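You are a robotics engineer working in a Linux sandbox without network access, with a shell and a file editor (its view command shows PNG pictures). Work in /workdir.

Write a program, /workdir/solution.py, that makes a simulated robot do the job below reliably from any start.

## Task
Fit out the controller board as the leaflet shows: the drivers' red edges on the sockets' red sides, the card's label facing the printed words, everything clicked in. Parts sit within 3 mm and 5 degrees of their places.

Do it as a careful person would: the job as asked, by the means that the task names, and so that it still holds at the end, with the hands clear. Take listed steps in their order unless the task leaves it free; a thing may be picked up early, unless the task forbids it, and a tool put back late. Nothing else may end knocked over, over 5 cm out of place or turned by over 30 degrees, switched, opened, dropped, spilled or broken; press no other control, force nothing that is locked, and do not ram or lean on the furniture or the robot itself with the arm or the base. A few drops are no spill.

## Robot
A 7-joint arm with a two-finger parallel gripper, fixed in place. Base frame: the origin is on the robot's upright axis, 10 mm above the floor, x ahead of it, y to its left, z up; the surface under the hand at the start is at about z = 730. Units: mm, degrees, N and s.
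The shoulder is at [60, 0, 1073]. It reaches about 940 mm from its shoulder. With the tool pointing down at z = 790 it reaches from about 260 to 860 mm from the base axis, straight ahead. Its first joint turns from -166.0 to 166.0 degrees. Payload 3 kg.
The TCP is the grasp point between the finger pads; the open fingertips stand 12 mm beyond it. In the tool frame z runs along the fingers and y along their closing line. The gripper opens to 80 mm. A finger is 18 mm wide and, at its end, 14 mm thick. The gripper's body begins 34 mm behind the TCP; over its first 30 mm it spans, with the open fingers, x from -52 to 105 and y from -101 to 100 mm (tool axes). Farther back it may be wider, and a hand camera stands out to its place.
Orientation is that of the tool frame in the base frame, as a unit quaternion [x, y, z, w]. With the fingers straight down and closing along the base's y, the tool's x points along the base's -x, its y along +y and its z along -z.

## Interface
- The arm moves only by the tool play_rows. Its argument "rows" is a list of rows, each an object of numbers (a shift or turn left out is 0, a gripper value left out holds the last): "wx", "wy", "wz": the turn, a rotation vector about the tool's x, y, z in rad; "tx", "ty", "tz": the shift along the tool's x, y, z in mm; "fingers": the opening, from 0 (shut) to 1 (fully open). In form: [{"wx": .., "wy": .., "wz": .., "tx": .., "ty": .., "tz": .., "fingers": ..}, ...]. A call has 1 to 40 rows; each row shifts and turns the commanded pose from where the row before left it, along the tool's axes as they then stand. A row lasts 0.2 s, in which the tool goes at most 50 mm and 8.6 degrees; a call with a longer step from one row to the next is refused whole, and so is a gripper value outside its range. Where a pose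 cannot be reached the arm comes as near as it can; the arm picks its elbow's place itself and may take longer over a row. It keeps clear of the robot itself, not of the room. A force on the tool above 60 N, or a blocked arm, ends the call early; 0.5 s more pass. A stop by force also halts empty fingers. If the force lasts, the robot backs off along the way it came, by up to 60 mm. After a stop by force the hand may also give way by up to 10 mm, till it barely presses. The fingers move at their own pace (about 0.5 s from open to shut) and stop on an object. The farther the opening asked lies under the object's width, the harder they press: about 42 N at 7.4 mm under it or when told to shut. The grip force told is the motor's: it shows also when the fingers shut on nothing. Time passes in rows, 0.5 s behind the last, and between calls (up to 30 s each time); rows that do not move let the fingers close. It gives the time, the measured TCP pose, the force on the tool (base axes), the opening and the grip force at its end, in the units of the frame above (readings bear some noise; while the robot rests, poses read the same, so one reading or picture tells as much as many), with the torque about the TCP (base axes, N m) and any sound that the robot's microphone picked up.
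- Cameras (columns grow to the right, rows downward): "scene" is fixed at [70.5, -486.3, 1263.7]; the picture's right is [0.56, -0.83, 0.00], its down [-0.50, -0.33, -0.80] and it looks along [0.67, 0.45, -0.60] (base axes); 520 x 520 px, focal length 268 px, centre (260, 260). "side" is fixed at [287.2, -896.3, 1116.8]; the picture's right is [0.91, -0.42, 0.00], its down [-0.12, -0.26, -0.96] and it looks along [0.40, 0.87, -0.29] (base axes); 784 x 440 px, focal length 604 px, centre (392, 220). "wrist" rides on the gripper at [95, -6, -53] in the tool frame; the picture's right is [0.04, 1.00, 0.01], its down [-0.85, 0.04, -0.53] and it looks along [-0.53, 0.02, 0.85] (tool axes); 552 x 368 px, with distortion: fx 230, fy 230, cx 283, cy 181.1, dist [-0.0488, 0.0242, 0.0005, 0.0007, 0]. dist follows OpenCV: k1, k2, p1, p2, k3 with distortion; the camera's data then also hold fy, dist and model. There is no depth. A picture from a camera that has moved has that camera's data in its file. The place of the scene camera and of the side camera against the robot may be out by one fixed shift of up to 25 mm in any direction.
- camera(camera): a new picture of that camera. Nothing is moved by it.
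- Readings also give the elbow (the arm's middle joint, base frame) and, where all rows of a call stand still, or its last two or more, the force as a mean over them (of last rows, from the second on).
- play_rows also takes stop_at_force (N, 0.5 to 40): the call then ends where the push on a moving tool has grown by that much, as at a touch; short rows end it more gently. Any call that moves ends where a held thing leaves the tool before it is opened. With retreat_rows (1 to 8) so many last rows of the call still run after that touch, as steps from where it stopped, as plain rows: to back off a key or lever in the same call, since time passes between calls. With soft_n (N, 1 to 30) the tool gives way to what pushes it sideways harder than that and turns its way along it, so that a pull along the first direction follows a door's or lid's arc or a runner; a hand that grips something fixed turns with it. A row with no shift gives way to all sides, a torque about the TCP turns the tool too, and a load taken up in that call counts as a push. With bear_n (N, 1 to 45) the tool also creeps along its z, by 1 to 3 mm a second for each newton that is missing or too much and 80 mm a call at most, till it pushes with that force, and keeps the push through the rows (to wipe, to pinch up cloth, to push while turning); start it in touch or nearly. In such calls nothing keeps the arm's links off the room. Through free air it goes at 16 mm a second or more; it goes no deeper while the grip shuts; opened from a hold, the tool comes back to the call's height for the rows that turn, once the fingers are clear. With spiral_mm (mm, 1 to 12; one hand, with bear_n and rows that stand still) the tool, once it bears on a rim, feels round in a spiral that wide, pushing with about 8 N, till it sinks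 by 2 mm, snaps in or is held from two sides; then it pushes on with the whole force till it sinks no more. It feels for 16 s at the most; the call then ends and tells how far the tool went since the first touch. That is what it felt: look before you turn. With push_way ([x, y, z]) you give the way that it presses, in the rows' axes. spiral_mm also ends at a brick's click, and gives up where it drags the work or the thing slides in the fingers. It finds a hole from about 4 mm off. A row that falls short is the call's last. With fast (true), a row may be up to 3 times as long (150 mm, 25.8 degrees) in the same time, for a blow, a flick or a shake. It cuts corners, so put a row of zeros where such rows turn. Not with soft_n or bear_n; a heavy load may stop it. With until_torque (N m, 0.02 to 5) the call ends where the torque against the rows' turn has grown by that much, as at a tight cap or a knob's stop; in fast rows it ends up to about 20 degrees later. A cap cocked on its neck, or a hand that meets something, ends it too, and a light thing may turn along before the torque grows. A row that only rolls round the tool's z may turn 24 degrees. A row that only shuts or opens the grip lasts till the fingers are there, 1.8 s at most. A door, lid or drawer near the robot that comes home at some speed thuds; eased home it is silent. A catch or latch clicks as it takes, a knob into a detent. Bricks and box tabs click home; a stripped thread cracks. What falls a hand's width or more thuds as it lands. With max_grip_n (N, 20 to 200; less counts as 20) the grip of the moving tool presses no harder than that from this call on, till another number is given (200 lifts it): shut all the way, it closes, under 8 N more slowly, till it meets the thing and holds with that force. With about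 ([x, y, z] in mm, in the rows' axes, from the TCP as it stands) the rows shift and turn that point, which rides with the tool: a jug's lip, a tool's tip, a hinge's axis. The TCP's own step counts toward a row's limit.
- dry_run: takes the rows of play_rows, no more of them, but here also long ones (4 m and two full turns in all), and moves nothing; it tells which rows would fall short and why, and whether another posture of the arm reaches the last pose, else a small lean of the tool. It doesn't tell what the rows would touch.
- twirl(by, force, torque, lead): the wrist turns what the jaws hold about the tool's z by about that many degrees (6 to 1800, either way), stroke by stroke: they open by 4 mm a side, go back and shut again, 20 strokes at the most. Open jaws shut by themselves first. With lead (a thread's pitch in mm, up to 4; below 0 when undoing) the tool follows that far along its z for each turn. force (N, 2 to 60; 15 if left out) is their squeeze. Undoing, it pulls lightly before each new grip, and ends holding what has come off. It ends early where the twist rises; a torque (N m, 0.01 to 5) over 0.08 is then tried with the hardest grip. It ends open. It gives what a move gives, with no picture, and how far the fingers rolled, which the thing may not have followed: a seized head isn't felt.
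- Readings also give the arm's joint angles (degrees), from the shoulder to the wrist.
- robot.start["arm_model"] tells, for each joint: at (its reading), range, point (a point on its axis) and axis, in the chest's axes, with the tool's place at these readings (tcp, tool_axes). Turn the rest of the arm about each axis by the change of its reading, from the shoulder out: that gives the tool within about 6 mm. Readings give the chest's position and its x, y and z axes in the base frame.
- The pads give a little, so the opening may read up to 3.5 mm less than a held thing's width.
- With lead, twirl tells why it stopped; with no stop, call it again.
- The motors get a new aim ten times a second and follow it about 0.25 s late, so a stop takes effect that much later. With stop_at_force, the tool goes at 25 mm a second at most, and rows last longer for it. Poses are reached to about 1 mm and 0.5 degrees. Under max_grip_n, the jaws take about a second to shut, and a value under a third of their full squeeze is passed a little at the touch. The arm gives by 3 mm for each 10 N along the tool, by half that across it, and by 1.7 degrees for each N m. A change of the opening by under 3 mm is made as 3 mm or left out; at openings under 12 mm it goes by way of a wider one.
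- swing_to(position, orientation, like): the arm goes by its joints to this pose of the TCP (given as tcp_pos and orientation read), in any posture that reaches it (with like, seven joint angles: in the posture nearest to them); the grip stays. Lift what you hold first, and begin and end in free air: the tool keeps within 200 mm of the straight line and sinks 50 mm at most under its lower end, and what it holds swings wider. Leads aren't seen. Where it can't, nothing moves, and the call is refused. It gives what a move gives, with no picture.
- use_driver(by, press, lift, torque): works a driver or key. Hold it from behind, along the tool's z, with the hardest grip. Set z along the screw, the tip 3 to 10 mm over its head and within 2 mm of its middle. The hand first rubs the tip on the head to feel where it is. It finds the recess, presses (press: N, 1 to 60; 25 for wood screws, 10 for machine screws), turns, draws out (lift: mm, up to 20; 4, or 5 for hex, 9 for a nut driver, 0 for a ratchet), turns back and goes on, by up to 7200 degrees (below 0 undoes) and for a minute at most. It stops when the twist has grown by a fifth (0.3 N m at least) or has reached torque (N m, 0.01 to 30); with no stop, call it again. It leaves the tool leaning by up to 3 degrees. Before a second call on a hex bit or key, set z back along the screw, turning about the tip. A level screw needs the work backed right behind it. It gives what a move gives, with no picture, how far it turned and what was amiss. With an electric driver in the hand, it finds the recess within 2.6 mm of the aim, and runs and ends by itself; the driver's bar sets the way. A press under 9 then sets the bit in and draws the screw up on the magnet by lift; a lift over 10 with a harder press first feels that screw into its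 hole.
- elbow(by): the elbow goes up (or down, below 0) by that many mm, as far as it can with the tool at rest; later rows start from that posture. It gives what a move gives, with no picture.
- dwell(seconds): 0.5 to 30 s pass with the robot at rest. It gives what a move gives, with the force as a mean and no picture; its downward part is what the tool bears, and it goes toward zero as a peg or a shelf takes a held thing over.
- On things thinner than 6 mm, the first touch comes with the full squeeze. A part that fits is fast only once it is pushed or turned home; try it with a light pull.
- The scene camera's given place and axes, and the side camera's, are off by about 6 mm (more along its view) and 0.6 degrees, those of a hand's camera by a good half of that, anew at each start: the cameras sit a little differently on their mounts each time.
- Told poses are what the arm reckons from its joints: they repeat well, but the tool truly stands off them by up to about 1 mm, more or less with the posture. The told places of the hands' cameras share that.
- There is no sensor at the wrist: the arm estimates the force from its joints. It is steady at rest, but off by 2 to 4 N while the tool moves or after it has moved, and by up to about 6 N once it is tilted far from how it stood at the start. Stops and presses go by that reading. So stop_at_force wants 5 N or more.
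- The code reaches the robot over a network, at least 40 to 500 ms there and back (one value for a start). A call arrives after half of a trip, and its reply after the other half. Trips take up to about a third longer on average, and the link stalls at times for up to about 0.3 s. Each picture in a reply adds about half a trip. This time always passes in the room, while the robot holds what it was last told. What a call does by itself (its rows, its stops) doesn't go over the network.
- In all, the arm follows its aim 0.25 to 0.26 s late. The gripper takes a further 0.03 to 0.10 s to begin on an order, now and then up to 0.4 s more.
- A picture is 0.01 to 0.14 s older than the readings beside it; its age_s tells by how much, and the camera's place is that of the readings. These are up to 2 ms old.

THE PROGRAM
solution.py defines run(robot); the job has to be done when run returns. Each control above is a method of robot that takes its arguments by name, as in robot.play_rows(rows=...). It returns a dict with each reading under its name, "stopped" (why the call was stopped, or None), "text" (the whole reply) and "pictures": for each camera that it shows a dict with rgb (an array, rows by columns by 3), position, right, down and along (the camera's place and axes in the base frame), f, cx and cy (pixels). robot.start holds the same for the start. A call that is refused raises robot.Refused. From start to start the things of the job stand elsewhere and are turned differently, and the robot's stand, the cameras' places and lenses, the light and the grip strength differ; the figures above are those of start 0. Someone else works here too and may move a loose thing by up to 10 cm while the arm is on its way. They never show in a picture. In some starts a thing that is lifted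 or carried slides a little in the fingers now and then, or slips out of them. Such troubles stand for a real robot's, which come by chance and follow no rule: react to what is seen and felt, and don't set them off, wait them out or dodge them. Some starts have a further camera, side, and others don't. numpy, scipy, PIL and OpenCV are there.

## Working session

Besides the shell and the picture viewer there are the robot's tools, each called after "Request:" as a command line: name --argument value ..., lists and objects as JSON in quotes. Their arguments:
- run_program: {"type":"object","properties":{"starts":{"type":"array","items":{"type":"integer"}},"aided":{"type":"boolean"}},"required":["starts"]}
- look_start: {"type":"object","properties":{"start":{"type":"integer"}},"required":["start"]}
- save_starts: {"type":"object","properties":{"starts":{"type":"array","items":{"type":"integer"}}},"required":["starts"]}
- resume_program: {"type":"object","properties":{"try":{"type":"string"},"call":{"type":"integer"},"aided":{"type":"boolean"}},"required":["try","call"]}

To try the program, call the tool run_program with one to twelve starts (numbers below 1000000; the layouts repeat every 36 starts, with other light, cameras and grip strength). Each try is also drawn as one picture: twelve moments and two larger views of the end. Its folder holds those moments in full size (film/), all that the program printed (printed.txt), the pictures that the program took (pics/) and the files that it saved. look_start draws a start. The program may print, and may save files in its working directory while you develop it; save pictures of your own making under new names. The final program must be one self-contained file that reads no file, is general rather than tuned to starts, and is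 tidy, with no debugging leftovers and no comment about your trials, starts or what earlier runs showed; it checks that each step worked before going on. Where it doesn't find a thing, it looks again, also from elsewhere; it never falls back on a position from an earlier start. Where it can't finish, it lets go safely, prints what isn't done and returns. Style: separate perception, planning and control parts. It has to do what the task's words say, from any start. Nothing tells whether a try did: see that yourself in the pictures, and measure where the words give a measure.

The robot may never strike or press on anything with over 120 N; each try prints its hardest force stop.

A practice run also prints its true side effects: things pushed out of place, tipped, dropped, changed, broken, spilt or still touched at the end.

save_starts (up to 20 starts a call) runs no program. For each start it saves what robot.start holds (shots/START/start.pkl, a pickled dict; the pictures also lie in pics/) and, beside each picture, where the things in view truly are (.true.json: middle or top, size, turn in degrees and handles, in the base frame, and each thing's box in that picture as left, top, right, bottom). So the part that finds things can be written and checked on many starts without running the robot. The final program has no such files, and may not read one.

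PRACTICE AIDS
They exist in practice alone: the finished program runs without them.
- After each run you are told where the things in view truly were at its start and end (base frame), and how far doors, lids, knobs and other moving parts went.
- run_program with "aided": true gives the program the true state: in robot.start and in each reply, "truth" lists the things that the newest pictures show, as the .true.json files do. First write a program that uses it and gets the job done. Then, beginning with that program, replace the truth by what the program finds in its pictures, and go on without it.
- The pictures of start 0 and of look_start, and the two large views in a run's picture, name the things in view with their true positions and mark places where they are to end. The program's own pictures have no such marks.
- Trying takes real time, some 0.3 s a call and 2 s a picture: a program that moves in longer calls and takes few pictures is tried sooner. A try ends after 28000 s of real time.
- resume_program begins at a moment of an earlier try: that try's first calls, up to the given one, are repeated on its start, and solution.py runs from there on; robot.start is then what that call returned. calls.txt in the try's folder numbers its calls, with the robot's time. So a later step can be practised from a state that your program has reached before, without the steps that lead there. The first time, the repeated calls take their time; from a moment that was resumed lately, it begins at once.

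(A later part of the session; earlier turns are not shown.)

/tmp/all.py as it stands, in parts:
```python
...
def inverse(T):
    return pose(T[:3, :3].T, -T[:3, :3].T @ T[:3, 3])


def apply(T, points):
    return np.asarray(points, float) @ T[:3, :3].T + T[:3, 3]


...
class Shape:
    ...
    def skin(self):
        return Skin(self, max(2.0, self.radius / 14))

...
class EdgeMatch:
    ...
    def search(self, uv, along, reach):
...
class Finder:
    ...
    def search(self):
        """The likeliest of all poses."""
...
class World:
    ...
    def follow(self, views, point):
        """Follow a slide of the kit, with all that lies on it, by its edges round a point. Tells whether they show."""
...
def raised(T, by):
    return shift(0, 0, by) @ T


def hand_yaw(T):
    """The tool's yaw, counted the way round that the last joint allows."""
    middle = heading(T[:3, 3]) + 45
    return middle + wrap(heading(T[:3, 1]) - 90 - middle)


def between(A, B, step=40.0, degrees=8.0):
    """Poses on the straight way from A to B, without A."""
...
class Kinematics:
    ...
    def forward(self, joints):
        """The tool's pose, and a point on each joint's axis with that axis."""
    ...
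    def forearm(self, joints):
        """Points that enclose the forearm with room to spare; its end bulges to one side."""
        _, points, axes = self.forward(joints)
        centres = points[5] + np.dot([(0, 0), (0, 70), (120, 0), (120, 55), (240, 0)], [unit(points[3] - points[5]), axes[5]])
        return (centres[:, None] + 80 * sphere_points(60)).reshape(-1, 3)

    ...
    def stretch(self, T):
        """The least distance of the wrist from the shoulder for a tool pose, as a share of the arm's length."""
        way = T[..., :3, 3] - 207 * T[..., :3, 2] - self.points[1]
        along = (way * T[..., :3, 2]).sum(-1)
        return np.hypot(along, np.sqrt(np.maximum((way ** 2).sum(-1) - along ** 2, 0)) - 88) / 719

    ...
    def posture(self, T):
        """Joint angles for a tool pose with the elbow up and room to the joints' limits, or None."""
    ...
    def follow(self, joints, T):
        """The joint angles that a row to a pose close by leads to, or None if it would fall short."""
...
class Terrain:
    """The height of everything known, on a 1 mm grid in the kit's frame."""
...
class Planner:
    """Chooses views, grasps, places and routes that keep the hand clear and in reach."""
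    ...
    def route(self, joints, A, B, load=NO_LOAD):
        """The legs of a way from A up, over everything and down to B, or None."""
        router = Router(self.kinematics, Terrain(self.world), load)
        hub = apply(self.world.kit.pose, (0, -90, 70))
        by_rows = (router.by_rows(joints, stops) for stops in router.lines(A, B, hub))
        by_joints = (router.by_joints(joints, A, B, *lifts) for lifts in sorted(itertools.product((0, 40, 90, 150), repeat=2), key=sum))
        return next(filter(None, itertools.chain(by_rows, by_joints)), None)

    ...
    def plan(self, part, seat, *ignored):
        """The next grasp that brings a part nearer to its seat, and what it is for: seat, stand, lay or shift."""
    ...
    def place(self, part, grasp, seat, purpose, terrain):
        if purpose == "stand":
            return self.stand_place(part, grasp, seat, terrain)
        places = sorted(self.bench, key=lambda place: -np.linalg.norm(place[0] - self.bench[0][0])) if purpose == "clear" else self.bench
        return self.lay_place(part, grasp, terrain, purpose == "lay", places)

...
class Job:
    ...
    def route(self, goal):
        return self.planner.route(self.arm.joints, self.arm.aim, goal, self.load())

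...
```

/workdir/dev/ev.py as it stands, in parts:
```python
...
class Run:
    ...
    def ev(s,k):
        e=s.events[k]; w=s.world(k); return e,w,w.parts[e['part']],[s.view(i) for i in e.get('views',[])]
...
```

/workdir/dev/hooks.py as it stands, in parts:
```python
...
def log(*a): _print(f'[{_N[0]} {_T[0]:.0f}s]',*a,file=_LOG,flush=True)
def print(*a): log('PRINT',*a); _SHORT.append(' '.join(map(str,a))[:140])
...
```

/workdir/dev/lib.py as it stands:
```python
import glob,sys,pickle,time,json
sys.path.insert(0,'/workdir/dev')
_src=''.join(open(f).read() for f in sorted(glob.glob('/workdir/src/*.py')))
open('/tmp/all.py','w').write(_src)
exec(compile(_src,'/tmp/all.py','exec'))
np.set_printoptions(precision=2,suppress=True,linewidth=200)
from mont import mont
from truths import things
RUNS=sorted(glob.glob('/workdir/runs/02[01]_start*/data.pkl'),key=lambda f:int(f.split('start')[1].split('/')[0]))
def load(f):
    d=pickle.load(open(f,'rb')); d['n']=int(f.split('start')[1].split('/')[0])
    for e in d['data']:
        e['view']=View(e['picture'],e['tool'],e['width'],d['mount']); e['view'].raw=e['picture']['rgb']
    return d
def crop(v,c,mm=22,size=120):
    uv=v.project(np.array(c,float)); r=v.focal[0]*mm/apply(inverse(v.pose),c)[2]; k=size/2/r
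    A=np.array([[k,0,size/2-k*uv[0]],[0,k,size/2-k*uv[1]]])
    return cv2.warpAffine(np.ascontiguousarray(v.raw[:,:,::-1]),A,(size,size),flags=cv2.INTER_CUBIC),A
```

Request:
run_program --starts '[0,35,1,27,28,30,33,31,2,5,6,7]' --aided true

```text
start 0: the program ran to its end; ended at 1428 s after 792 calls; force stops 2, the hardest at 69 N; side effects: none; picture: runs/034_start0/film.png
truly, at the start (base frame, mm): stepper driver middle [590.0, 72.0, 747.0], turned -66.0 degrees; stepper driver middle [533.0, 21.0, 747.0], turned -44.0 degrees; stepper driver middle [541.0, 166.0, 747.0], turned -162.0 degrees; stepper driver middle [713.0, -66.0, 747.0], turned -6.0 degrees; stepper driver middle [715.0, -123.0, 747.0], turned -1.0 degrees; red fuse middle [697.0, -383.0, 742.0], turned -145.0 degrees; yellow fuse middle [576.0, -366.0, 742.0], turned 138.0 degrees; memory card middle [618.0, -364.0, 755.0], turned -97.0 degrees; two-way terminal plug middle [716.0, -242.0, 746.0], turned 22.0 degrees; four-way terminal plug middle [552.0, -268.0, 746.0], turned -116.0 degrees; fan bracket middle [689.0, 107.0, 753.0], turned 129.0 degrees; controller board middle [620.0, -116.0, 763.0], turned -84.0 degrees; controller kit board middle [644.0, -113.0, 740.0], turned -84.0 degrees
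truly, at the end (base frame, mm): stepper driver middle [648.0, -138.0, 763.0], turned -84.0 degrees; stepper driver middle [643.0, -90.0, 763.0], turned -84.0 degrees; stepper driver middle [651.0, -161.0, 763.0], turned -84.0 degrees; stepper driver middle [646.0, -114.0, 763.0], turned -84.0 degrees; stepper driver middle [641.0, -66.0, 763.0], turned -84.0 degrees; red fuse middle [588.0, -52.0, 761.0], turned -84.0 degrees; yellow fuse middle [591.0, -83.0, 761.0], turned 96.0 degrees; memory card middle [594.0, -119.0, 766.0], turned -84.0 degrees; two-way terminal plug middle [598.0, -151.0, 761.0], turned 96.0 degrees; four-way terminal plug middle [601.0, -185.0, 761.0], turned 96.0 degrees; fan bracket middle [646.0, -114.0, 786.0], turned 96.0 degrees; controller board middle [622.0, -116.0, 763.0], turned -84.0 degrees; controller kit board middle [645.0, -114.0, 740.0], turned -84.0 degrees; controller leaflet middle [936.0, -234.0, 863.0], turned -77.0 degrees
All parts are clicked in. [sim 1428s real 1455s cpu 130s calls 792 pics 136 rss 241]

start 35: the program ran to its end; ended at 1246 s after 805 calls; force stops 0; side effects: none; picture: runs/034_start35/film.png
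truly, at the start (base frame, mm): stepper driver middle [560.0, -132.0, 758.0], turned -106.0 degrees; stepper driver middle [511.0, -69.0, 758.0], turned -6.0 degrees; stepper driver middle [621.0, -21.0, 758.0], turned -37.0 degrees; stepper driver middle [711.0, -140.0, 754.0], turned -166.0 degrees; stepper driver middle [528.0, -440.0, 758.0], turned -152.0 degrees; red fuse middle [637.0, -514.0, 754.0], turned 92.0 degrees; yellow fuse middle [528.0, -507.0, 754.0], turned 167.0 degrees; memory card middle [496.0, -525.0, 767.0], turned 89.0 degrees; two-way terminal plug middle [709.0, -190.0, 750.0], turned 44.0 degrees; four-way terminal plug middle [586.0, -515.0, 758.0], turned 35.0 degrees; fan bracket middle [650.0, -104.0, 768.0], turned -96.0 degrees; controller board middle [553.0, -280.0, 774.0], turned -96.0 degrees; controller kit board middle [575.0, -282.0, 752.0], turned -96.0 degrees
truly, at the end (base frame, mm): stepper driver middle [579.0, -261.0, 774.0], turned -96.0 degrees; stepper driver middle [577.0, -283.0, 774.0], turned -96.0 degrees; stepper driver middle [572.0, -327.0, 774.0], turned -95.0 degrees; stepper driver middle [575.0, -305.0, 774.0], turned -96.0 degrees; stepper driver middle [581.0, -239.0, 774.0], turned -95.0 degrees; red fuse middle [535.0, -215.0, 772.0], turned 84.0 degrees; yellow fuse middle [532.0, -245.0, 772.0], turned 84.0 degrees; memory card middle [529.0, -278.0, 776.0], turned -96.0 degrees; two-way terminal plug middle [526.0, -308.0, 772.0], turned -96.0 degrees; four-way terminal plug middle [523.0, -338.0, 772.0], turned -96.0 degrees; fan bracket middle [577.0, -283.0, 795.0], turned -96.0 degrees; controller board middle [555.0, -281.0, 774.0], turned -96.0 degrees; controller kit board middle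 [577.0, -283.0, 752.0], turned -96.0 degrees; controller leaflet middle [826.0, -400.0, 876.0], turned -100.0 degrees
All parts are clicked in. [sim 1246s real 1314s cpu 132s calls 805 pics 135 rss 244]

start 1: the program ran to its end; ended at 1413 s after 814 calls; force stops 2, the hardest at 75 N; side effects: none; picture: runs/034_start1/film.png
truly, at the start (base frame, mm): stepper driver middle [638.0, 39.0, 744.0], turned -81.0 degrees; stepper driver middle [611.0, -59.0, 752.0], turned -17.0 degrees; stepper driver middle [668.0, 57.0, 746.0], turned 118.0 degrees; stepper driver middle [803.0, -150.0, 744.0], turned 86.0 degrees; stepper driver middle [727.0, -399.0, 752.0], turned -43.0 degrees; red fuse middle [643.0, -438.0, 748.0], turned 36.0 degrees; yellow fuse middle [610.0, -495.0, 748.0], turned 169.0 degrees; memory card middle [591.0, -524.0, 761.0], turned 71.0 degrees; two-way terminal plug middle [758.0, -458.0, 752.0], turned -101.0 degrees; four-way terminal plug middle [659.0, -524.0, 752.0], turned -30.0 degrees; fan bracket middle [732.0, -67.0, 761.0], turned 58.0 degrees
truly, at the end (base frame, mm): stepper driver middle [684.0, -271.0, 768.0], turned -91.0 degrees; stepper driver middle [685.0, -225.0, 768.0], turned -91.0 degrees; stepper driver middle [683.0, -317.0, 768.0], turned -91.0 degrees; stepper driver middle [683.0, -294.0, 768.0], turned -91.0 degrees; stepper driver middle [684.0, -248.0, 768.0], turned -91.0 degrees; red fuse middle [635.0, -204.0, 766.0], turned 89.0 degrees; yellow fuse middle [634.0, -235.0, 766.0], turned 89.0 degrees; memory card middle [634.0, -270.0, 770.0], turned -91.0 degrees; two-way terminal plug middle [633.0, -301.0, 766.0], turned 88.0 degrees; four-way terminal plug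 middle [632.0, -333.0, 766.0], turned -91.0 degrees; fan bracket middle [684.0, -271.0, 791.0], turned 89.0 degrees; controller board middle [661.0, -270.0, 768.0], turned -91.0 degrees; controller kit board middle [683.0, -271.0, 746.0], turned -91.0 degrees; controller leaflet middle [917.0, -446.0, 869.0], turned -91.0 degrees
All parts are clicked in. [sim 1413s real 1455s cpu 129s calls 814 pics 135 rss 250]

start 27: the program ran to its end; ended at 1314 s after 787 calls; force stops 0; side effects: none; picture: runs/034_start27/film.png
truly, at the start (base frame, mm): stepper driver middle [593.0, -34.0, 758.0], turned 177.0 degrees; stepper driver middle [558.0, -42.0, 758.0], turned 56.0 degrees; stepper driver middle [481.0, -177.0, 752.0], turned 179.0 degrees; stepper driver middle [588.0, -122.0, 761.0], turned -92.0 degrees; stepper driver middle [596.0, -186.0, 763.0], turned 88.0 degrees; red fuse middle [669.0, -570.0, 754.0], turned 110.0 degrees; yellow fuse middle [522.0, -551.0, 754.0], turned -81.0 degrees; memory card middle [543.0, -564.0, 767.0], turned 76.0 degrees; two-way terminal plug middle [665.0, -445.0, 758.0], turned 115.0 degrees; four-way terminal plug middle [611.0, -612.0, 758.0], turned -56.0 degrees; fan bracket middle [649.0, -112.0, 768.0], turned 96.0 degrees; yellow towel middle [646.0, 171.0, 768.0], its own corners [[673.0, 272.0, 751.0], [575.0, 188.0, 744.0], [624.0, 49.0, 745.0], [694.0, 220.0, 758.0]], 20% lying open; controller board middle [586.0, -325.0, 774.0], turned -88.0 degrees; controller kit board middle [609.0, -325.0, 752.0], turned -88.0 degrees
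truly, at the end (base frame, mm): stepper driver middle [612.0, -372.0, 775.0], turned -88.0 degrees; stepper driver middle [611.0, -349.0, 775.0], turned -88.0 degrees; stepper driver middle [609.0, -278.0, 775.0], turned -88.0 degrees; stepper driver middle [610.0, -325.0, 775.0], turned -88.0 degrees; stepper driver middle [610.0, -302.0, 775.0], turned -88.0 degrees; red fuse middle [557.0, -261.0, 773.0], turned 92.0 degrees; yellow fuse middle [558.0, -292.0, 773.0], turned -88.0 degrees; memory card middle [560.0, -327.0, 777.0], turned -88.0 degrees; two-way terminal plug middle [561.0, -358.0, 773.0], turned -88.0 degrees; four-way terminal plug middle [562.0, -391.0, 773.0], turned -88.0 degrees; fan bracket middle [610.0, -325.0, 798.0], turned -88.0 degrees; controller board middle [587.0, -326.0, 774.0], turned -88.0 degrees; controller kit board middle [610.0, -325.0, 752.0], turned -88.0 degrees; controller leaflet middle [848.0, -513.0, 875.0], turned -91.0 degrees
All parts are clicked in. [sim 1314s real 1418s cpu 127s calls 787 pics 131 rss 249]

start 28: the program ran to its end; ended at 1261 s after 828 calls; force stops 0; side effects: none; picture: runs/034_start28/film.png
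truly, at the start (base frame, mm): stepper driver middle [392.0, 476.0, 751.0], turned 156.0 degrees; stepper driver middle [437.0, 527.0, 751.0], turned -35.0 degrees; stepper driver middle [391.0, 372.0, 745.0], turned -157.0 degrees; stepper driver middle [595.0, 512.0, 747.0], turned -160.0 degrees; stepper driver middle [564.0, 573.0, 747.0], turned 113.0 degrees; red fuse middle [819.0, 130.0, 747.0], turned -128.0 degrees; yellow fuse middle [786.0, 105.0, 747.0], turned -73.0 degrees; memory card middle [745.0, 76.0, 760.0], turned 133.0 degrees; two-way terminal plug middle [718.0, 299.0, 751.0], turned -17.0 degrees; four-way terminal plug middle [648.0, 167.0, 751.0], turned -102.0 degrees; fan bracket middle [519.0, 503.0, 761.0], turned 111.0 degrees
truly, at the end (base frame, mm): stepper driver middle [607.0, 334.0, 767.0], turned -47.0 degrees; stepper driver middle [639.0, 300.0, 767.0], turned -47.0 degrees; stepper driver middle [591.0, 350.0, 767.0], turned -46.0 degrees; stepper driver middle [623.0, 317.0, 767.0], turned -47.0 degrees; stepper driver middle [655.0, 283.0, 767.0], turned -47.0 degrees; red fuse middle [542.0, 330.0, 765.0], turned 133.0 degrees; yellow fuse middle [563.0, 307.0, 765.0], turned 133.0 degrees; memory card middle [587.0, 282.0, 769.0], turned -46.0 degrees; two-way terminal plug middle [608.0, 260.0, 765.0], turned 133.0 degrees; four-way terminal plug middle [631.0, 236.0, 766.0], turned 133.0 degrees; fan bracket middle [623.0, 317.0, 790.0], turned 133.0 degrees; controller board middle [606.0, 301.0, 767.0], turned -47.0 degrees; controller kit board middle [623.0, 316.0, 745.0], turned -47.0 degrees; controller leaflet middle [858.0, 485.0, 869.0], turned -52.0 degrees
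All parts are clicked in. [sim 1261s real 1355s cpu 130s calls 828 pics 136 rss 246]

start 30: the program ran to its end; ended at 1459 s after 904 calls; force stops 0; side effects: none; picture: runs/034_start30/film.png
truly, at the start (base frame, mm): stepper driver middle [523.0, 415.0, 753.0], turned -121.0 degrees; stepper driver middle [473.0, 359.0, 756.0], turned -136.0 degrees; stepper driver middle [613.0, 504.0, 747.0], turned 16.0 degrees; stepper driver middle [796.0, 283.0, 753.0], turned -33.0 degrees; stepper driver middle [613.0, 341.0, 753.0], turned -71.0 degrees; red fuse middle [898.0, 113.0, 748.0], turned 132.0 degrees; yellow fuse middle [589.0, 315.0, 748.0], turned -29.0 degrees; memory card middle [805.0, 20.0, 762.0], turned 148.0 degrees; two-way terminal plug middle [782.0, 252.0, 752.0], turned -63.0 degrees; four-way terminal plug middle [873.0, 59.0, 752.0], turned 78.0 degrees; fan bracket middle [607.0, 419.0, 763.0], turned 134.0 degrees; controller board middle [681.0, 224.0, 769.0], turned -46.0 degrees; controller kit board middle [698.0, 240.0, 747.0], turned -46.0 degrees
truly, at the end (base frame, mm): stepper driver middle [714.0, 224.0, 769.0], turned -47.0 degrees; stepper driver middle [682.0, 257.0, 769.0], turned -47.0 degrees; stepper driver middle [730.0, 207.0, 769.0], turned -47.0 degrees; stepper driver middle [698.0, 240.0, 769.0], turned -47.0 degrees; stepper driver middle [666.0, 274.0, 769.0], turned -47.0 degrees; red fuse middle [617.0, 254.0, 767.0], turned 133.0 degrees; yellow fuse middle [638.0, 231.0, 767.0], turned 133.0 degrees; memory card middle [662.0, 206.0, 771.0], turned -47.0 degrees; two-way terminal plug middle [683.0, 184.0, 767.0], turned -47.0 degrees; four-way terminal plug middle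 [705.0, 160.0, 767.0], turned -47.0 degrees; fan bracket middle [698.0, 240.0, 791.0], turned 133.0 degrees; controller board middle [681.0, 224.0, 769.0], turned -47.0 degrees; controller kit board middle [698.0, 240.0, 747.0], turned -47.0 degrees; controller leaflet middle [1004.0, 295.0, 870.0], turned -51.0 degrees
driver 4: part slipped out | search | driver 5: part slipped out | All parts are clicked in. [sim 1458s real 1502s cpu 165s calls 904 pics 167 rss 260]

start 33: the program ran to its end; ended at 1481 s after 868 calls; force stops 0; side effects: pressed on assembly bench with the arm or base; picture: runs/034_start33/film.png
truly, at the start (base frame, mm): stepper driver middle [481.0, -184.0, 754.0], turned 58.0 degrees; stepper driver middle [547.0, 43.0, 754.0], turned 103.0 degrees; stepper driver middle [474.0, -91.0, 753.0], turned 163.0 degrees; stepper driver middle [737.0, -86.0, 750.0], turned -23.0 degrees; stepper driver middle [692.0, -252.0, 759.0], turned 31.0 degrees; red fuse middle [501.0, -502.0, 750.0], turned -83.0 degrees; yellow fuse middle [631.0, -508.0, 754.0], turned 69.0 degrees; memory card middle [524.0, -524.0, 767.0], turned 87.0 degrees; two-way terminal plug middle [700.0, -483.0, 758.0], turned -158.0 degrees; four-way terminal plug middle [522.0, -393.0, 758.0], turned 55.0 degrees; fan bracket middle [659.0, -59.0, 768.0], turned -85.0 degrees; controller board middle [575.0, -266.0, 774.0], turned -87.0 degrees; controller kit board middle [597.0, -264.0, 753.0], turned -87.0 degrees
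truly, at the end (base frame, mm): stepper driver middle [597.0, -220.0, 774.0], turned -87.0 degrees; stepper driver middle [601.0, -287.0, 774.0], turned -87.0 degrees; stepper driver middle [598.0, -243.0, 774.0], turned -87.0 degrees; stepper driver middle [602.0, -310.0, 774.0], turned -87.0 degrees; stepper driver middle [600.0, -265.0, 774.0], turned -87.0 degrees; red fuse middle [547.0, -204.0, 772.0], turned 93.0 degrees; yellow fuse middle [549.0, -234.0, 772.0], turned -87.0 degrees; memory card middle [551.0, -268.0, 776.0], turned -87.0 degrees; two-way terminal plug middle [552.0, -298.0, 772.0], turned -86.0 degrees; four-way terminal plug middle [554.0, -329.0, 772.0], turned -87.0 degrees; fan bracket middle [600.0, -265.0, 796.0], turned -87.0 degrees; controller board middle [577.0, -266.0, 774.0], turned -87.0 degrees; controller kit board middle [599.0, -265.0, 753.0], turned -87.0 degrees; controller leaflet middle [883.0, -390.0, 876.0], turned -81.0 degrees
search | four-way plug: stopped in row 11: arm was blocked (forearm on something outside); trying | All parts are clicked in. [sim 1480s real 1538s cpu 140s calls 867 pics 146 rss 260]

start 31: the program ran to its end; ended at 1374 s after 874 calls; force stops 0; side effects: none; picture: runs/034_start31/film.png
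truly, at the start (base frame, mm): stepper driver middle [479.0, 71.0, 754.0], turned -19.0 degrees; stepper driver middle [615.0, 169.0, 749.0], turned -26.0 degrees; stepper driver middle [544.0, 107.0, 754.0], turned -115.0 degrees; stepper driver middle [714.0, 69.0, 749.0], turned -67.0 degrees; stepper driver middle [676.0, -115.0, 754.0], turned 160.0 degrees; red fuse middle [539.0, -336.0, 749.0], turned -26.0 degrees; yellow fuse middle [496.0, -23.0, 749.0], turned 5.0 degrees; memory card middle [569.0, -402.0, 762.0], turned 104.0 degrees; two-way terminal plug middle [691.0, -271.0, 753.0], turned -55.0 degrees; four-way terminal plug middle [543.0, -273.0, 753.0], turned -78.0 degrees; fan bracket middle [627.0, 84.0, 763.0], turned -96.0 degrees; controller board middle [584.0, -134.0, 769.0], turned -83.0 degrees; controller kit board middle [607.0, -131.0, 747.0], turned -83.0 degrees
truly, at the end (base frame, mm): stepper driver middle [606.0, -108.0, 769.0], turned -83.0 degrees; stepper driver middle [614.0, -177.0, 769.0], turned -83.0 degrees; stepper driver middle [608.0, -131.0, 769.0], turned -83.0 degrees; stepper driver middle [611.0, -154.0, 769.0], turned -83.0 degrees; stepper driver middle [603.0, -85.0, 769.0], turned -83.0 degrees; red fuse middle [551.0, -72.0, 768.0], turned -83.0 degrees; yellow fuse middle [555.0, -103.0, 768.0], turned 97.0 degrees; memory card middle [559.0, -137.0, 771.0], turned -83.0 degrees; two-way terminal plug middle [563.0, -168.0, 768.0], turned 97.0 degrees; four-way terminal plug middle [566.0, -200.0, 768.0], turned -83.0 degrees; fan bracket middle [608.0, -131.0, 792.0], turned -83.0 degrees; controller board middle [586.0, -134.0, 769.0], turned -83.0 degrees; controller kit board middle [608.0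, -132.0, 747.0], turned -83.0 degrees; controller leaflet middle [882.0, -201.0, 871.0], turned -81.0 degrees
four-way plug: part slipped out | search | All parts are clicked in. [sim 1374s real 1431s cpu 158s calls 874 pics 157 rss 328]

start 2: the program ran to its end; ended at 1318 s after 775 calls; force stops 0; side effects: none; picture: runs/034_start2/film.png
truly, at the start (base frame, mm): stepper driver middle [363.0, 541.0, 760.0], turned -29.0 degrees; stepper driver middle [338.0, 482.0, 760.0], turned -162.0 degrees; stepper driver middle [389.0, 464.0, 760.0], turned 61.0 degrees; stepper driver middle [576.0, 561.0, 756.0], turned 14.0 degrees; stepper driver middle [607.0, 508.0, 760.0], turned -156.0 degrees; red fuse middle [838.0, 222.0, 747.0], turned -51.0 degrees; yellow fuse middle [776.0, 210.0, 755.0], turned -149.0 degrees; memory card middle [734.0, 200.0, 768.0], turned 157.0 degrees; two-way terminal plug middle [747.0, 351.0, 759.0], turned -128.0 degrees; four-way terminal plug middle [835.0, 289.0, 759.0], turned 144.0 degrees; fan bracket middle [486.0, 558.0, 769.0], turned -40.0 degrees; yellow towel middle [252.0, 752.0, 769.0], its own corners [[195.0, 840.0, 753.0], [192.0, 711.0, 745.0], [328.0, 654.0, 747.0], [248.0, 821.0, 760.0]], 20% lying open; controller board middle [579.0, 374.0, 775.0], turned -40.0 degrees; controller kit board middle [594.0, 392.0, 754.0], turned -40.0 degrees
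truly, at the end (base frame, mm): stepper driver middle [620.0, 382.0, 776.0], turned -40.0 degrees; stepper driver middle [585.0, 412.0, 776.0], turned -40.0 degrees; stepper driver middle [567.0, 426.0, 776.0], turned -40.0 degrees; stepper driver middle [637.0, 367.0, 776.0], turned -40.0 degrees; stepper driver middle [602.0, 397.0, 776.0], turned -40.0 degrees; red fuse middle [521.0, 401.0, 774.0], turned 140.0 degrees; yellow fuse middle [544.0, 381.0, 774.0], turned 140.0 degrees; memory card middle [570.0, 359.0, 778.0], turned -40.0 degrees; two-way terminal plug middle [594.0, 339.0, 774.0], turned -40.0 degrees; four-way terminal plug middle [618.0, 319.0, 774.0], turned -40.0 degrees; fan bracket middle [602.0, 397.0, 798.0], turned 140.0 degrees; controller board middle [588.0, 379.0, 775.0], turned -40.0 degrees; controller kit board middle [602.0, 397.0, 754.0], turned -40.0 degrees; controller leaflet middle [840.0, 550.0, 877.0], turned -35.0 degrees
search | two-way plug: part slipped out | search | fan: part slipped out | All parts are clicked in. [sim 1318s real 1373s cpu 145s calls 775 pics 148 rss 273]

start 5: the program ran to its end; ended at 1396 s after 847 calls; force stops 0; side effects: none; picture: runs/034_start5/film.png
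truly, at the start (base frame, mm): stepper driver middle [565.0, -57.0, 744.0], turned 48.0 degrees; stepper driver middle [459.0, -279.0, 744.0], turned -163.0 degrees; stepper driver middle [563.0, -168.0, 748.0], turned 170.0 degrees; stepper driver middle [709.0, -344.0, 742.0], turned 26.0 degrees; stepper driver middle [651.0, -388.0, 748.0], turned 52.0 degrees; red fuse middle [459.0, -606.0, 736.0], turned 119.0 degrees; yellow fuse middle [457.0, -233.0, 736.0], turned -94.0 degrees; memory card middle [531.0, -580.0, 757.0], turned 81.0 degrees; two-way terminal plug middle [701.0, -487.0, 744.0], turned 62.0 degrees; four-way terminal plug middle [491.0, -526.0, 748.0], turned 98.0 degrees; fan bracket middle [640.0, -158.0, 758.0], turned 112.0 degrees
truly, at the end (base frame, mm): stepper driver middle [586.0, -402.0, 764.0], turned -91.0 degrees; stepper driver middle [590.0, -313.0, 764.0], turned -92.0 degrees; stepper driver middle [588.0, -358.0, 764.0], turned -92.0 degrees; stepper driver middle [587.0, -380.0, 764.0], turned -92.0 degrees; stepper driver middle [589.0, -336.0, 764.0], turned -91.0 degrees; red fuse middle [542.0, -293.0, 762.0], turned 88.0 degrees; yellow fuse middle [541.0, -323.0, 762.0], turned 88.0 degrees; memory card middle [540.0, -356.0, 766.0], turned -92.0 degrees; two-way terminal plug middle [539.0, -385.0, 762.0], turned -92.0 degrees; four-way terminal plug middle [538.0, -417.0, 762.0], turned -92.0 degrees; fan bracket middle [588.0, -358.0, 785.0], turned -92.0 degrees; controller board middle [566.0, -357.0, 764.0], turned -92.0 degrees; controller kit board middle [588.0, -358.0, 742.0], turned -92.0 degrees; controller leaflet middle [851.0, -412.0, 866.0], turned -90.0 degrees
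search | All parts are clicked in. [sim 1396s real 1425s cpu 146s calls 847 pics 148 rss 258]

start 6: the program ran to its end; ended at 1503 s after 896 calls; force stops 1, the hardest at 80 N; side effects: none; picture: runs/034_start6/film.png
truly, at the start (base frame, mm): stepper driver middle [278.0, 460.0, 746.0], turned -99.0 degrees; stepper driver middle [296.0, 619.0, 755.0], turned -147.0 degrees; stepper driver middle [332.0, 569.0, 755.0], turned 52.0 degrees; stepper driver middle [520.0, 557.0, 755.0], turned 111.0 degrees; stepper driver middle [494.0, 636.0, 751.0], turned -17.0 degrees; red fuse middle [522.0, 327.0, 751.0], turned 73.0 degrees; yellow fuse middle [735.0, 392.0, 751.0], turned -61.0 degrees; memory card middle [622.0, 273.0, 764.0], turned 122.0 degrees; two-way terminal plug middle [384.0, 558.0, 755.0], turned 165.0 degrees; four-way terminal plug middle [717.0, 300.0, 755.0], turned 145.0 degrees; fan bracket middle [372.0, 658.0, 765.0], turned 151.0 degrees
truly, at the end (base frame, mm): stepper driver middle [453.0, 502.0, 772.0], turned -39.0 degrees; stepper driver middle [507.0, 457.0, 772.0], turned -39.0 degrees; stepper driver middle [471.0, 487.0, 772.0], turned -40.0 degrees; stepper driver middle [489.0, 472.0, 772.0], turned -39.0 degrees; stepper driver middle [525.0, 442.0, 772.0], turned -39.0 degrees; red fuse middle [405.0, 475.0, 769.0], turned 141.0 degrees; yellow fuse middle [429.0, 455.0, 769.0], turned 141.0 degrees; memory card middle [457.0, 433.0, 773.0], turned -39.0 degrees; two-way terminal plug middle [481.0, 413.0, 769.0], turned 140.0 degrees; four-way terminal plug middle [507.0, 392.0, 770.0], turned -39.0 degrees; fan bracket middle [489.0, 472.0, 794.0], turned 141.0 degrees;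 controller board middle [474.0, 454.0, 771.0], turned -39.0 degrees; controller kit board middle [490.0, 472.0, 749.0], turned -39.0 degrees; controller leaflet middle [760.0, 566.0, 872.0], turned -43.0 degrees
driver 3: part slipped out | driver 5: part slipped out | All parts are clicked in. [sim 1503s real 1553s cpu 149s calls 896 pics 154 rss 251]

start 7: the program ran to its end; ended at 1367 s after 794 calls; force stops 0; side effects: none; picture: runs/034_start7/film.png
truly, at the start (base frame, mm): stepper driver middle [368.0, 580.0, 744.0], turned -104.0 degrees; stepper driver middle [525.0, 659.0, 744.0], turned 21.0 degrees; stepper driver middle [389.0, 497.0, 750.0], turned 34.0 degrees; stepper driver middle [465.0, 532.0, 750.0], turned -86.0 degrees; stepper driver middle [508.0, 490.0, 750.0], turned 174.0 degrees; red fuse middle [684.0, 184.0, 745.0], turned 127.0 degrees; yellow fuse middle [782.0, 193.0, 745.0], turned 126.0 degrees; memory card middle [719.0, 182.0, 758.0], turned 132.0 degrees; two-way terminal plug middle [691.0, 417.0, 749.0], turned 106.0 degrees; four-way terminal plug middle [735.0, 219.0, 749.0], turned 121.0 degrees; fan bracket middle [506.0, 569.0, 759.0], turned 136.0 degrees; controller board middle [587.0, 378.0, 765.0], turned -44.0 degrees; controller kit board middle [603.0, 394.0, 743.0], turned -44.0 degrees
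truly, at the end (base frame, mm): stepper driver middle [620.0, 380.0, 766.0], turned -44.0 degrees; stepper driver middle [636.0, 364.0, 766.0], turned -44.0 degrees; stepper driver middle [587.0, 412.0, 766.0], turned -44.0 degrees; stepper driver middle [603.0, 396.0, 766.0], turned -44.0 degrees; stepper driver middle [571.0, 428.0, 766.0], turned -45.0 degrees; red fuse middle [522.0, 406.0, 765.0], turned 136.0 degrees; yellow fuse middle [544.0, 385.0, 764.0], turned 136.0 degrees; memory card middle [569.0, 360.0, 768.0], turned -44.0 degrees; two-way terminal plug middle [590.0, 339.0, 764.0], turned -45.0 degrees; four-way terminal plug middle [614.0, 316.0, 764.0], turned -44.0 degrees; fan bracket middle [603.0, 396.0, 788.0], turned -44.0 degrees; controller board middle [587.0, 380.0, 765.0], turned -44.0 degrees; controller kit board middle [603.0, 395.0, 743.0], turned -44.0 degrees; controller leaflet middle [885.0, 507.0, 867.0], turned -48.0 degrees
All parts are clicked in. [sim 1367s real 1385s cpu 131s calls 794 pics 138 rss 242]
```

```bash
cd /workdir/dev; grep -l "leant\|blocked" ../runs/034_*/log.txt; n=$(grep -n "blocked" ../runs/034_start33/log.txt | head -1 | cut -d: -f1); W=260 ./lg 034_start33 $((n-14)) $((n+14)); cat lc; grep -c swing_to ../runs/034_*/log.txt | cut -d/ -f3-
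```

```text
../runs/034_start33/log.txt
[726 1241s] press 21 True h 1.0 F [-2.7 0.3 13.6]
[726 1241s] press 50 True h 1.0 F [-2.7 0.3 13.6]
[733 1250s] follow [125, 126] True [0.2 0.3] -0.02 sc 0.14 sh 0.67
[733 1250s] refine plug2 ev 96 v [125, 126] at [ 29.6 -26.6 20. ] tilt 3 m 1.23 c 0.19 p 0.35 e 0.66 free T [0.2 0.6 0.7] tilt 0
[733 1250s] off [-0.5 -0.5 0.1] 3.6
[733 1250s] FIT the four-way plug
[737 1256s] follow [127, 128] True [-1. -0.8] 0.01 sc 0.12 sh 0.75
[737 1256s] search plug4 ev 97 v [127, 128] at [124.1 -58.9 5.7] tilt 90 m 1.75 c 0.78 p 0.27 e 0.75 rest T [ 0.1 -0.4 0.4] tilt 90
[737 1256s] plan plug4 ev 98 stand tilt 26 yaw 145 m 0.26 bite 0.36 w 28.0 open 37.1 0.6s
[739 1263s] swing_to [] F [2.2, 0.1, 0.5] w 37.2 q [ -40 33 0 104 9 56 -154]
[745 1271s] creep 0.1 xy [0.1 0.3] tilt 26 F [0. 0.8 3.4]
[746 1272s] grip 27.3
[749 1275s] hold plug4 ev 99 v [129] [0. 0. 0.] T [-0.5 0.4 0.2] tilt 90 
[751 1281s] swing_to [] F [0.9, -0.7, 1.6] w 27.3 q [ 7 26 -34 148 2 -14 -148]
[753 1287s] play_rows ['the forearm leant on something, up to 212 N', 'stopped in row 11: the arm was blocked (forearm on something outside); the commanded pose is now the measured one'] F [-1.7, 0.0, 1.8] w 27.3 q [ 35 66 -46 150 46 -27 -125]
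[753 1287s] PRINT the four-way plug: stopped in row 11: the arm was blocked (forearm on something outside); the commanded pose is now the measured one; trying again.
[756 1290s] hold plug4 ev 100 v [130] [0. 0. 0.] T [ 0.3 -0.3 -0.5] tilt 2 
[759 1300s] creep 1.1 xy [ 0.2 -0.1] tilt 26 F [ 1.6 1.4 -1. ]
[765 1308s] search plug4 ev 101 v [131, 132] at [ 83. -199.3 -2.2] tilt 90 m 1.69 c 0.76 p 0.23 e 0.71 rest T [ 0.6 -0.2 0.4] tilt 90
[765 1308s] plan plug4 ev 102 stand tilt -52 yaw 94 m 0.79 bite 1.82 w 28.0 open 41.0 0.3s
[767 1320s] swing_to [] F [-1.1, -0.2, 1.0] w 42.2 q [-32 8 0 136 0 35 -84]
[769 1325s] swing_to [] F [0.3, 1.6, 1.2] w 42.2 q [-36 14 -6 142 -67 12 -78]
[775 1333s] creep -0.0 xy [-0. 0.6] tilt -52 F [-2.5 1. -0.2]
[776 1335s] grip 27.5
[779 1338s] hold plug4 ev 103 v [133] [0. 0. 0.] T [-0.3 -0. 0.2] tilt 90 
[782 1345s] creep -0.1 xy [-0.3 -0.3] tilt 37 F [3.9 1.8 1. ]
[786 1353s] swing_to [] F [1.5, 2.6, -0.7] w 42.5 q [ -54 15 4 140 59 18 -106]
[788 1356s] swing_to [] F [-0.2, 0.7, 2.7] w 42.5 q [-73 22 24 142 39 0 -68]
[790 1359s] swing_to [] F [0.1, 1.5, 1.4] w 42.5 q [-70 22 19 144 23 -2 -45]
#!/bin/bash
W=${W:-150} /workdir/dev/lg $1 | awk -v a=$2 -v b=$3 '{n=substr($1,2)+0; if(n>=a&&n<=b) print}'
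034_start0/log.txt:19
034_start1/log.txt:16
034_start2/log.txt:14
034_start27/log.txt:19
034_start28/log.txt:21
034_start30/log.txt:15
034_start31/log.txt:26
034_start33/log.txt:29
034_start35/log.txt:18
034_start5/log.txt:27
034_start6/log.txt:25
034_start7/log.txt:19
```

```bash
cd /workdir/dev; cat ev.py | head -40; ls ../runs/034_start33; sed -n 748,757p ../runs/034_start33/calls.txt | cut -c1-1500; cat t_route.py | head -30
```

```text
from lib import *
class Run:
    def __init__(s,name):
        s.dir=glob.glob(f'/workdir/runs/{name}')[0]; s.d=d=pickle.load(open(s.dir+'/data.pkl','rb')); s.cache={}; s.events=d['events']
    def view(s,i):
        if i not in s.cache:
            e=s.d['views'][i]; p=dict(e['picture']); p['rgb']=cv2.imdecode(p['rgb'],1)
            v=View(p,e['tool'],e['width'],s.d['mount']); v.raw=p['rgb']; v.i=i; v.truth=e['truth']; s.cache[i]=v
            if len(s.cache)>40: s.cache.pop(next(iter(s.cache)))
        return s.cache[i]
    def world(s,k):
        st=s.events[k]['state']; d=s.d
        if not hasattr(s,'w'):
            w=World.__new__(World); w.scale,w.table=d['scale'],d['table']; w.palette=Palette.__new__(Palette); vars(w.palette).update(d['palette'])
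            w.kit,w.board=Thing(Shape(draw_kit(),w.scale,2.5)),Thing(Shape(draw_controller(),w.scale,2.0)); w.leaflet=Thing(Shape(draw_leaflet(),1.0,50))
            w.parts,w.seats=list_kit(w.scale); s.w=w
        w=s.w; w.kit.pose,w.board.pose,w.leaflet.pose=st['kit'],st['board'],st['leaflet']
        w.heaps=Thing(Shape(([(None,b) for b in st['heaps'][0]],[]),1.0),st['heaps'][1]) if st['heaps'] else Thing(None)
        for p,(T,r,se) in zip(w.parts,st['parts']): p.pose,p.resting,p.seated=T,r,se
        for se,i in zip(w.seats,st.get('seats',[None]*11)): se.part=None if i is None else w.parts[i]
        return w
    def ev(s,k):
        e=s.events[k]; w=s.world(k); return e,w,w.parts[e['part']],[s.view(i) for i in e.get('views',[])]
def draw(v,shape,T,mm=22,size=200,col=(0,255,0),c=None,plain=False):
    im,A=crop(v,apply(T,shape.middle) if c is None else c,mm,size)
    if not plain:
        m=EdgeMatch(v,shape,T,1.5)
        for p in v.project(apply(T,m.points))@A[:,:2].T+A[:,2]: cv2.circle(im,tuple(np.int32(p*4)),2,col,-1,cv2.LINE_AA,2)
    return im
def grid(ims,n,f='/tmp/o.png'):
    h,w=ims[0].shape[:2]; ims=list(ims)+[np.zeros_like(ims[0])]*(-len(ims)%n)
    cv2.imwrite(f,np.vstack([np.hstack(ims[i:i+n]) for i in range(0,len(ims),n)]))
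def label(im,t): cv2.putText(im,str(t),(2,12),0,0.42,(255,255,255),2); cv2.putText(im,str(t),(2,12),0,0.42,(0,0,0),1); return im
if __name__=='__main__':
    r=Run(sys.argv[1]); ims=[]; plain='-p' in sys.argv
    for k in [int(a) for a in sys.argv[2:] if a[0]!='-']:
        e,w,part,vs=r.ev(k)
        for v in vs:
            T=v.tool@e['pose'] if e['what']=='hold' else e['pose']
            ims.append(label(draw(v,part.shape,T,max(22,part.shape.radius*1.3),240,plain=plain),f'e{k} v{v.i}'))
calls.txt
data.pkl
film
film.png
log.txt
pics
printed.txt
solution.py
748 1275.1 s play_rows
749 1275.3 s camera
750 1279.6 s play_rows
751 1281.0 s swing_to
752 1282.8 s play_rows
753 1286.8 s play_rows
754 1287.9 s play_rows
755 1289.8 s play_rows
756 1290.0 s camera
757 1297.6 s play_rows
from ev import *
np.set_printoptions(precision=0)
for n in sys.argv[1:]:
    r=Run(f'023_start{n}'); kin=Kinematics(r.d['start'])
    k=[i for i,e in enumerate(r.events) if e['what']=='plan'][0]; w=r.world(k); P=Planner(kin,w)
    A=r.d['views'][12]['tool']; q=kin.posture(A); st=collections.Counter(); t0=time.time()
    def go(B,name):
        global A,q
        legs=P.route(q,A,B); st['n']+=1
        if legs is None: print('  NONE',name,q,'->',kin.posture(B)); st['none']+=1; pickle.dump((n,q,A,B),open('/tmp/none.pkl','wb')); return
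        for l in legs:
            for T in [U for p in zip([A,*l.poses],l.poses) for U in between(*p)]:
                q2=kin.follow(q,T)
                if q2 is None: print('  lost',name,q); q2=kin.posture(T)
                q=q2; st['q6min']=min(st['q6min'] or 99,int(q[5])); st['q5max']=max(st['q5max'],int(abs(q[4])))
            A=l.poses[-1]
            if l.posture is not None:
                dev=max(gap(kin.forward(x)[0],A)[0] for x in np.linspace(q,l.posture,9)); st['sw']+=1; st['dev']=max(st['dev'],int(dev)); q=l.posture
    spot,yaw=P.bench[0]
    for part,seat in zip(w.parts,w.seats):
        if part.pose is None: continue
        v=next(P.viewpoints(part.middle,hand_yaw(A)),None)
        if v is None: print('  no view',part.kind); continue
        for T in v: go(T,'view '+part.kind)
        g,why=P.plan(part,seat)
        if g is None: print('  no plan',part.kind,np.hypot(*part.middle[:2])); continue
        go(raised(g.tool,27),'pick')
        for tilt in (0,-56,33,0):
            go(hand(spot+40*EZ,yaw,tilt),f'bench {tilt}')
            if tilt!=-56:
```

```bash
cd /workdir/dev; cat > /tmp/t.py <<'E'
from ev import *
np.set_printoptions(precision=0,suppress=True,linewidth=200)
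r=Run('034_start33'); kin=Kinematics(r.d['start']); print(kin.limits.T)
e,w,part,_=r.ev(98); P=Planner(kin,w); seat=w.seats[e['seat']]
print([(apply(inverse(w.kit.pose),s)[:2].astype(int).tolist(),int(y),int(np.hypot(*s[:2]))) for s,y in P.bench[:14]])
g,why=P.plan(part,seat); print(why,g.merit)
part.pose=None
pl=P.place(part,g,seat,'stand',Terrain(w)); T=pl.tool
tilt=lambda T: np.degrees(np.arctan2(-T[2,0],-T[2,2]))
print(T[:3,3],hand_yaw(T),tilt(T),kin.posture(T),kin.stretch(T))
A=r.d['views'][129]['tool']; q=kin.posture(A); print('A',A[:3,3],hand_yaw(A),tilt(A),q)
B=r.d['views'][130]['tool']; print('after',B[:3,3],hand_yaw(B),tilt(B))
legs=P.route(q,A,raised(T,14),apply(g.hold,part.shape.skin.points[::5]))
for l in legs:
    for U in [U for p in zip([A,*l.poses],l.poses) for U in between(*p)]:
        q=kin.follow(q,U); print('  ',U[:3,3],'%.0f %.0f'%(hand_yaw(U),tilt(U)),q,'st %.2f'%kin.stretch(U),'fore %.0f'%(kin.forearm(q)[:,2].min()-w.table))
    A=l.poses[-1] if l.poses else A
    if l.posture is not None: q=l.posture; print('swing',q)
q=np.array([35,66,-46,150,46,-27,-125.]); U,pts,_=kin.forward(q); print(U[:3,3],hand_yaw(U),tilt(U),kin.forearm(q)[:,2].min()-w.table,pts[3],pts[5])
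E
./py /tmp/t.py
```

```text
[[-164.  -99. -164.    6. -164.  -33. -209.]
 [ 164.   99.  164.  174.  164.  179.  119.]]
[([80, -200], 93, 522), ([80, -200], 63, 522), ([40, -160], 93, 523), ([40, -160], 63, 523), ([120, -200], 93, 551), ([120, -200], 63, 551), ([80, -160], 93, 550), ([80, -160], 63, 550), ([160, -200], 63, 582), ([40, -200], 93, 493), ([40, -200], 63, 493), ([0, -160], 93, 498), ([0, -160], 63, 498), ([120, -160], 93, 578)]
stand 0.25548782491999944
[ 380. -346.  769.] 93.1846665832469 -61.922394680087606 [ -26.   29.   -8.  142. -122.   54.   -6.] 0.4765723082226267
A [ 536. -402.  816.] 144.7893268109108 25.911944097489098 [ -39.   47.   -0.   83.   -2.   75. -183.]
after [ 378. -344.  865.] 92.47518450880091 -62.10508346070541
   [ 536. -402.  816.] 145 26 [ -39.   47.   -0.   83.   -2.   75. -183.] st 0.88 fore 216
   [ 536. -402.  816.] 145 26 [ -39.   47.   -0.   83.   -2.   75. -183.] st 0.88 fore 216
   [ 523. -369.  818.] 147 19 [ -39.   38.    1.  100.   -2.   62. -183.] st 0.80 fore 218
   [ 511. -336.  820.] 149 13 [ -38.   30.    1.  114.   -3.   49. -183.] st 0.73 fore 217
   [ 499. -304.  821.] 151 6 [ -37.   24.    2.  126.   -3.   37. -183.] st 0.65 fore 213
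   [ 486. -271.  823.] 152 -0 [ -36.   19.    3.  136.   -3.   25. -183.] st 0.58 fore 207
   [ 486. -271.  823.] 145 0 [ -35.   19.    2.  136.   -2.   25. -176.] st 0.58 fore 207
   [ 486. -271.  823.] 137 -0 [ -33.   19.    1.  136.   -1.   25. -169.] st 0.58 fore 207
   [ 486. -271.  823.] 129 -0 [ -32.   19.   -1.  136.    1.   25. -162.] st 0.58 fore 207
   [ 486. -271.  823.] 122 -0 [ -30.   19.   -2.  136.    2.   25. -155.] st 0.58 fore 207
   [ 486. -271.  823.] 114 -0 [ -29.   19.   -3.  136.    3.   25. -148.] st 0.58 fore 207
   [ 486. -271.  823.] 106 -0 [ -27.   19.   -5.  136.    4.   25. -142.] st 0.58 fore 207
   [ 473. -281.  823.] 105 -8 [ -21.   18.  -12.  141.   -5.   16. -132.] st 0.55 fore 190
   [ 460. -290.  823.] 103 -15 [  -9.   19.  -26.  145.  -19.    7. -118.] st 0.52 fore 172
   [ 460. -290.  823.] 103 -15 [  -9.   19.  -26.  145.  -19.    7. -118.] st 0.52 fore 172
swing [ -32.   18.   -7.  142.  -43.   11. -100.]
   [ 460. -290.  823.] 103 -15 [ -32.   18.   -7.  142.  -43.   11. -100.] st 0.52 fore 177
   [ 446. -299.  823.] 101 -23 [-18.  19. -24. 142. -67.   8. -75.] st 0.49 fore 173
   [ 433. -308.  823.] 100 -31 [ -5.  21. -37. 140. -91.   8. -48.] st 0.47 fore 181
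   [ 433. -308.  853.] 100 -31 [ -4.  15. -38. 143. -83.  11. -59.] st 0.46 fore 200
swing [-38.  12.  -4. 143. -88.  18. -57.]
   [ 433. -308.  823.] 100 -31 [-37.  17.  -4. 140. -96.  18. -49.] st 0.47 fore 180
   [ 420. -318.  823.] 98 -39 [ -35.   17.   -5.  141. -108.   25.  -35.] st 0.46 fore 182
   [ 407. -327.  822.] 96 -46 [ -33.   16.   -5.  143. -115.   33.  -25.] st 0.45 fore 178
   [ 393. -336.  821.] 95 -54 [ -32.   17.   -5.  145. -119.   43.  -18.] st 0.44 fore 169
   [ 380. -346.  819.] 93 -62 [ -30.   19.   -5.  146. -121.   53.  -13.] st 0.44 fore 156
   [ 380. -346.  819.] 93 -62 [ -30.   19.   -5.  146. -121.   53.  -13.] st 0.44 fore 156
   [ 380. -346.  783.] 93 -62 [ -30.   26.   -4.  144. -122.   55.   -9.] st 0.47 fore 125
[ 386. -336.  807.] 93.17356329617363 -60.585016626252944 -8.81127560476284 [ 350.  130. 1149.] [ 301. -135.  864.]
```

```bash
cd /workdir/dev; cat >> /tmp/t.py <<'E'
print('----')
q=np.array([7,26,-34,148,2,-14,-148.]); A=kin.forward(q)[0]; print(A[:3,3],hand_yaw(A),tilt(A),kin.posture(A))
top=raised(T,819-769); A2=A.copy(); A2[2,3]=823
for U in [U for p in ((A,A2),(A2,top),(top,raised(T,14))) for U in between(*p)]:
    q=kin.follow(q,U); print('  ',U[:3,3],'%.0f %.0f'%(hand_yaw(U),tilt(U)),q,'fore %.0f'%(kin.forearm(q)[:,2].min()-w.table))
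E
./py /tmp/t.py | sed -n '/----/,$p'; python - <<'E'
import re,glob,numpy as np
Q=[]
for f in glob.glob('/workdir/runs/034_*/log.txt'):
    for l in open(f):
        m=re.search(r'(swing_to|play_rows).* q \[([-\d\s]+)\]',l)
        if m: Q.append((m[1]=='swing_to',int(f.split('start')[1].split('/')[0]),*map(int,m[2].split())))
Q=np.array(Q); print(len(Q)); print(Q[Q[:,7]<3])
E
```

```text
----
[ 495. -269.  827.] 124.89111235472487 -27.89309028830393 [   4.   25.  -29.  148.   13.  -14. -158.]
   [ 495. -269.  823.] 125 -28 [   6.   27.  -33.  148.    2.  -14. -148.] fore 131
   [ 476. -282.  822.] 120 -34 [  13.   31.  -39.  150.    8.  -21. -145.] fore 110
   [ 457. -295.  822.] 114 -39 [  18.   36.  -42.  152.   15.  -27. -142.] fore 88
   [ 438. -307.  821.] 109 -45 [  25.   45.  -48.  153.   16.  -30. -131.] fore 67
   [ 418. -320.  820.] 104 -51 [  33.   55.  -55.  154.   13.  -30. -116.] fore 51
   [ 399. -333.  820.] 98 -56 [  36.   63.  -54.  154.   21.  -28. -112.] fore 30
   [ 380. -346.  819.] 93 -62 [  40.   71.  -54.  153.   29.  -24. -108.] fore 11
   [ 380. -346.  783.] 93 -62 [  38.   76.  -49.  150.   31.  -25. -105.] fore -23
495
[[   1    2  -21   48   47  122   30  -13  -77]
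 [   1    2  -20   48   46  122   29  -12  -75]
 [   1    2    0   38   24  123   18  -11  -40]
 [   1    2   24   34   -4  121    0    0    6]
 [   1    2  -14   44   39  121   26   -8  -67]
 [   1    2   -5   40   29  122   17   -9  -48]
 [   1    2   18   35    1  120    1   -1   -3]
 [   1    2  -13   27   35  150   -4  -13  -36]
 [   1    2    8   21   25  142   60    1  -90]
 [   1    5  -10   44  -21  106  -26   -1 -128]
 [   1    5   22   54  -62  133  -42  -17  -76]
 [   1    5  -76   24   22  142   29   -1  -57]
 [   1    5  -65   23   10  143   10   -2  -23]
 [   1    5  -52   23   -5  142   -6    2   16]
 [   1    5  -78   25   26  139   52    0  -87]
 [   1    5  -82   25   27  143   24   -4  -55]
 [   1    5  -69   24   12  144   10   -4  -25]
 [   1    5  -51   23   -6  142   -6    0   16]
 [   1   31  -22   19   28  149   35   -1  -66]
 [   1   31  -29   19   28  153   16   -5  -45]
 [   1   31  -26   17   16  156   -6   -8  -15]
 [   1   31   -7   18  -17  155   15   -7   13]
 [   1   31  -10   19  -29  151  -32   -2   63]
 [   1   31  -23   19  -21  147  -47    2   80]
 [   1   31  -66   31   32  131   22   -6  -51]
 [   1   31  -55   33   20  129   15   -8  -36]
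 [   1   30   -2   20    8  145   21    2  -39]
 [   1   30  -22   46   34  110   39   -1  -80]
 [   1   30  -18   44   27  112   25   -3  -58]
 [   1   30   -2   40    9  112   11    0  -24]
 [   1   30   53   24  -36  154   11  -10 -142]
 [   1    6   19   21   20  150    1   -7  -26]
 [   1    6   44   20   -2  147   -1   -1    5]
 [   1    6    9   23   31  150   11   -7  -44]
 [   1    6   28   20   13  149    3   -5  -17]
 [   1    6   47   20   -6  146   -9    1   20]
 [   1    6    6   36   19  134  -16  -21  -13]
 [   1    6   40   31   -8  132    1   -7    9]
 [   1    6    6   36   19  134  -18  -21  -12]
 [   1    6   -2   37   30  134   -7  -14  -31]
 [   1    6   -5   37   39  132   24   -7  -66]
 [   1    0  -80   48   50  133   16  -15  -72]
 [   1    0  -81   49   51  133   15  -16  -71]
 [   1    0  -39   29   12  137    8  -10  -19]
 [   1   28  -24   45   35  120   12   -9  -53]
 [   1   28   -5   38   16  120    8   -7  -26]
 [   1   28  -32   50   46  119   28   -8  -79]
 [   1   28  -25   45   36  121   11  -10  -52]
 [   1   28    2   37    6  119    4   -4  -13]
 [   1   28   17   34    0  123    0   -2    1]
 [   1   28   54   41  -36  129   -6  -10   49]
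 [   1   33  -59   38   15  115   24    2  -48]
 [   1   33  -72   22   23  142   41    0  -69]
 [   1   33  -69   22   18  144   25   -1  -47]
 [   1   33  -57   21    4  144    6    0  -13]
 [   1   33    7   26  -34  148    2  -14 -148]
 [   0   33   35   66  -46  150   46  -27 -125]
 [   1   33  -73   22   24  142   39    0  -68]
 [   1   33  -70   22   19  144   23   -2  -45]
 [   1   33  -56   21    4  144   10   -1  -16]
 [   1    7  -14   45   32  124  -10  -17  -31]
 [   1    7   22   35   -2  123    1   -6    1]
 [   1    7  -14   45   32  124   -9  -17  -31]
 [   1    7  -18   45   38  124    4   -9  -51]
 [   1    1  -62   43   27  113   23   -4  -55]
 [   1    1  -46   40    8  113   10    0  -22]
 [   1    1  -36   40   -2  113   -2    0    6]
 [   1    1  -48   38   10  118   10   -1  -24]
 [   1    1  -55   36   20  120   31    2  -61]]
```

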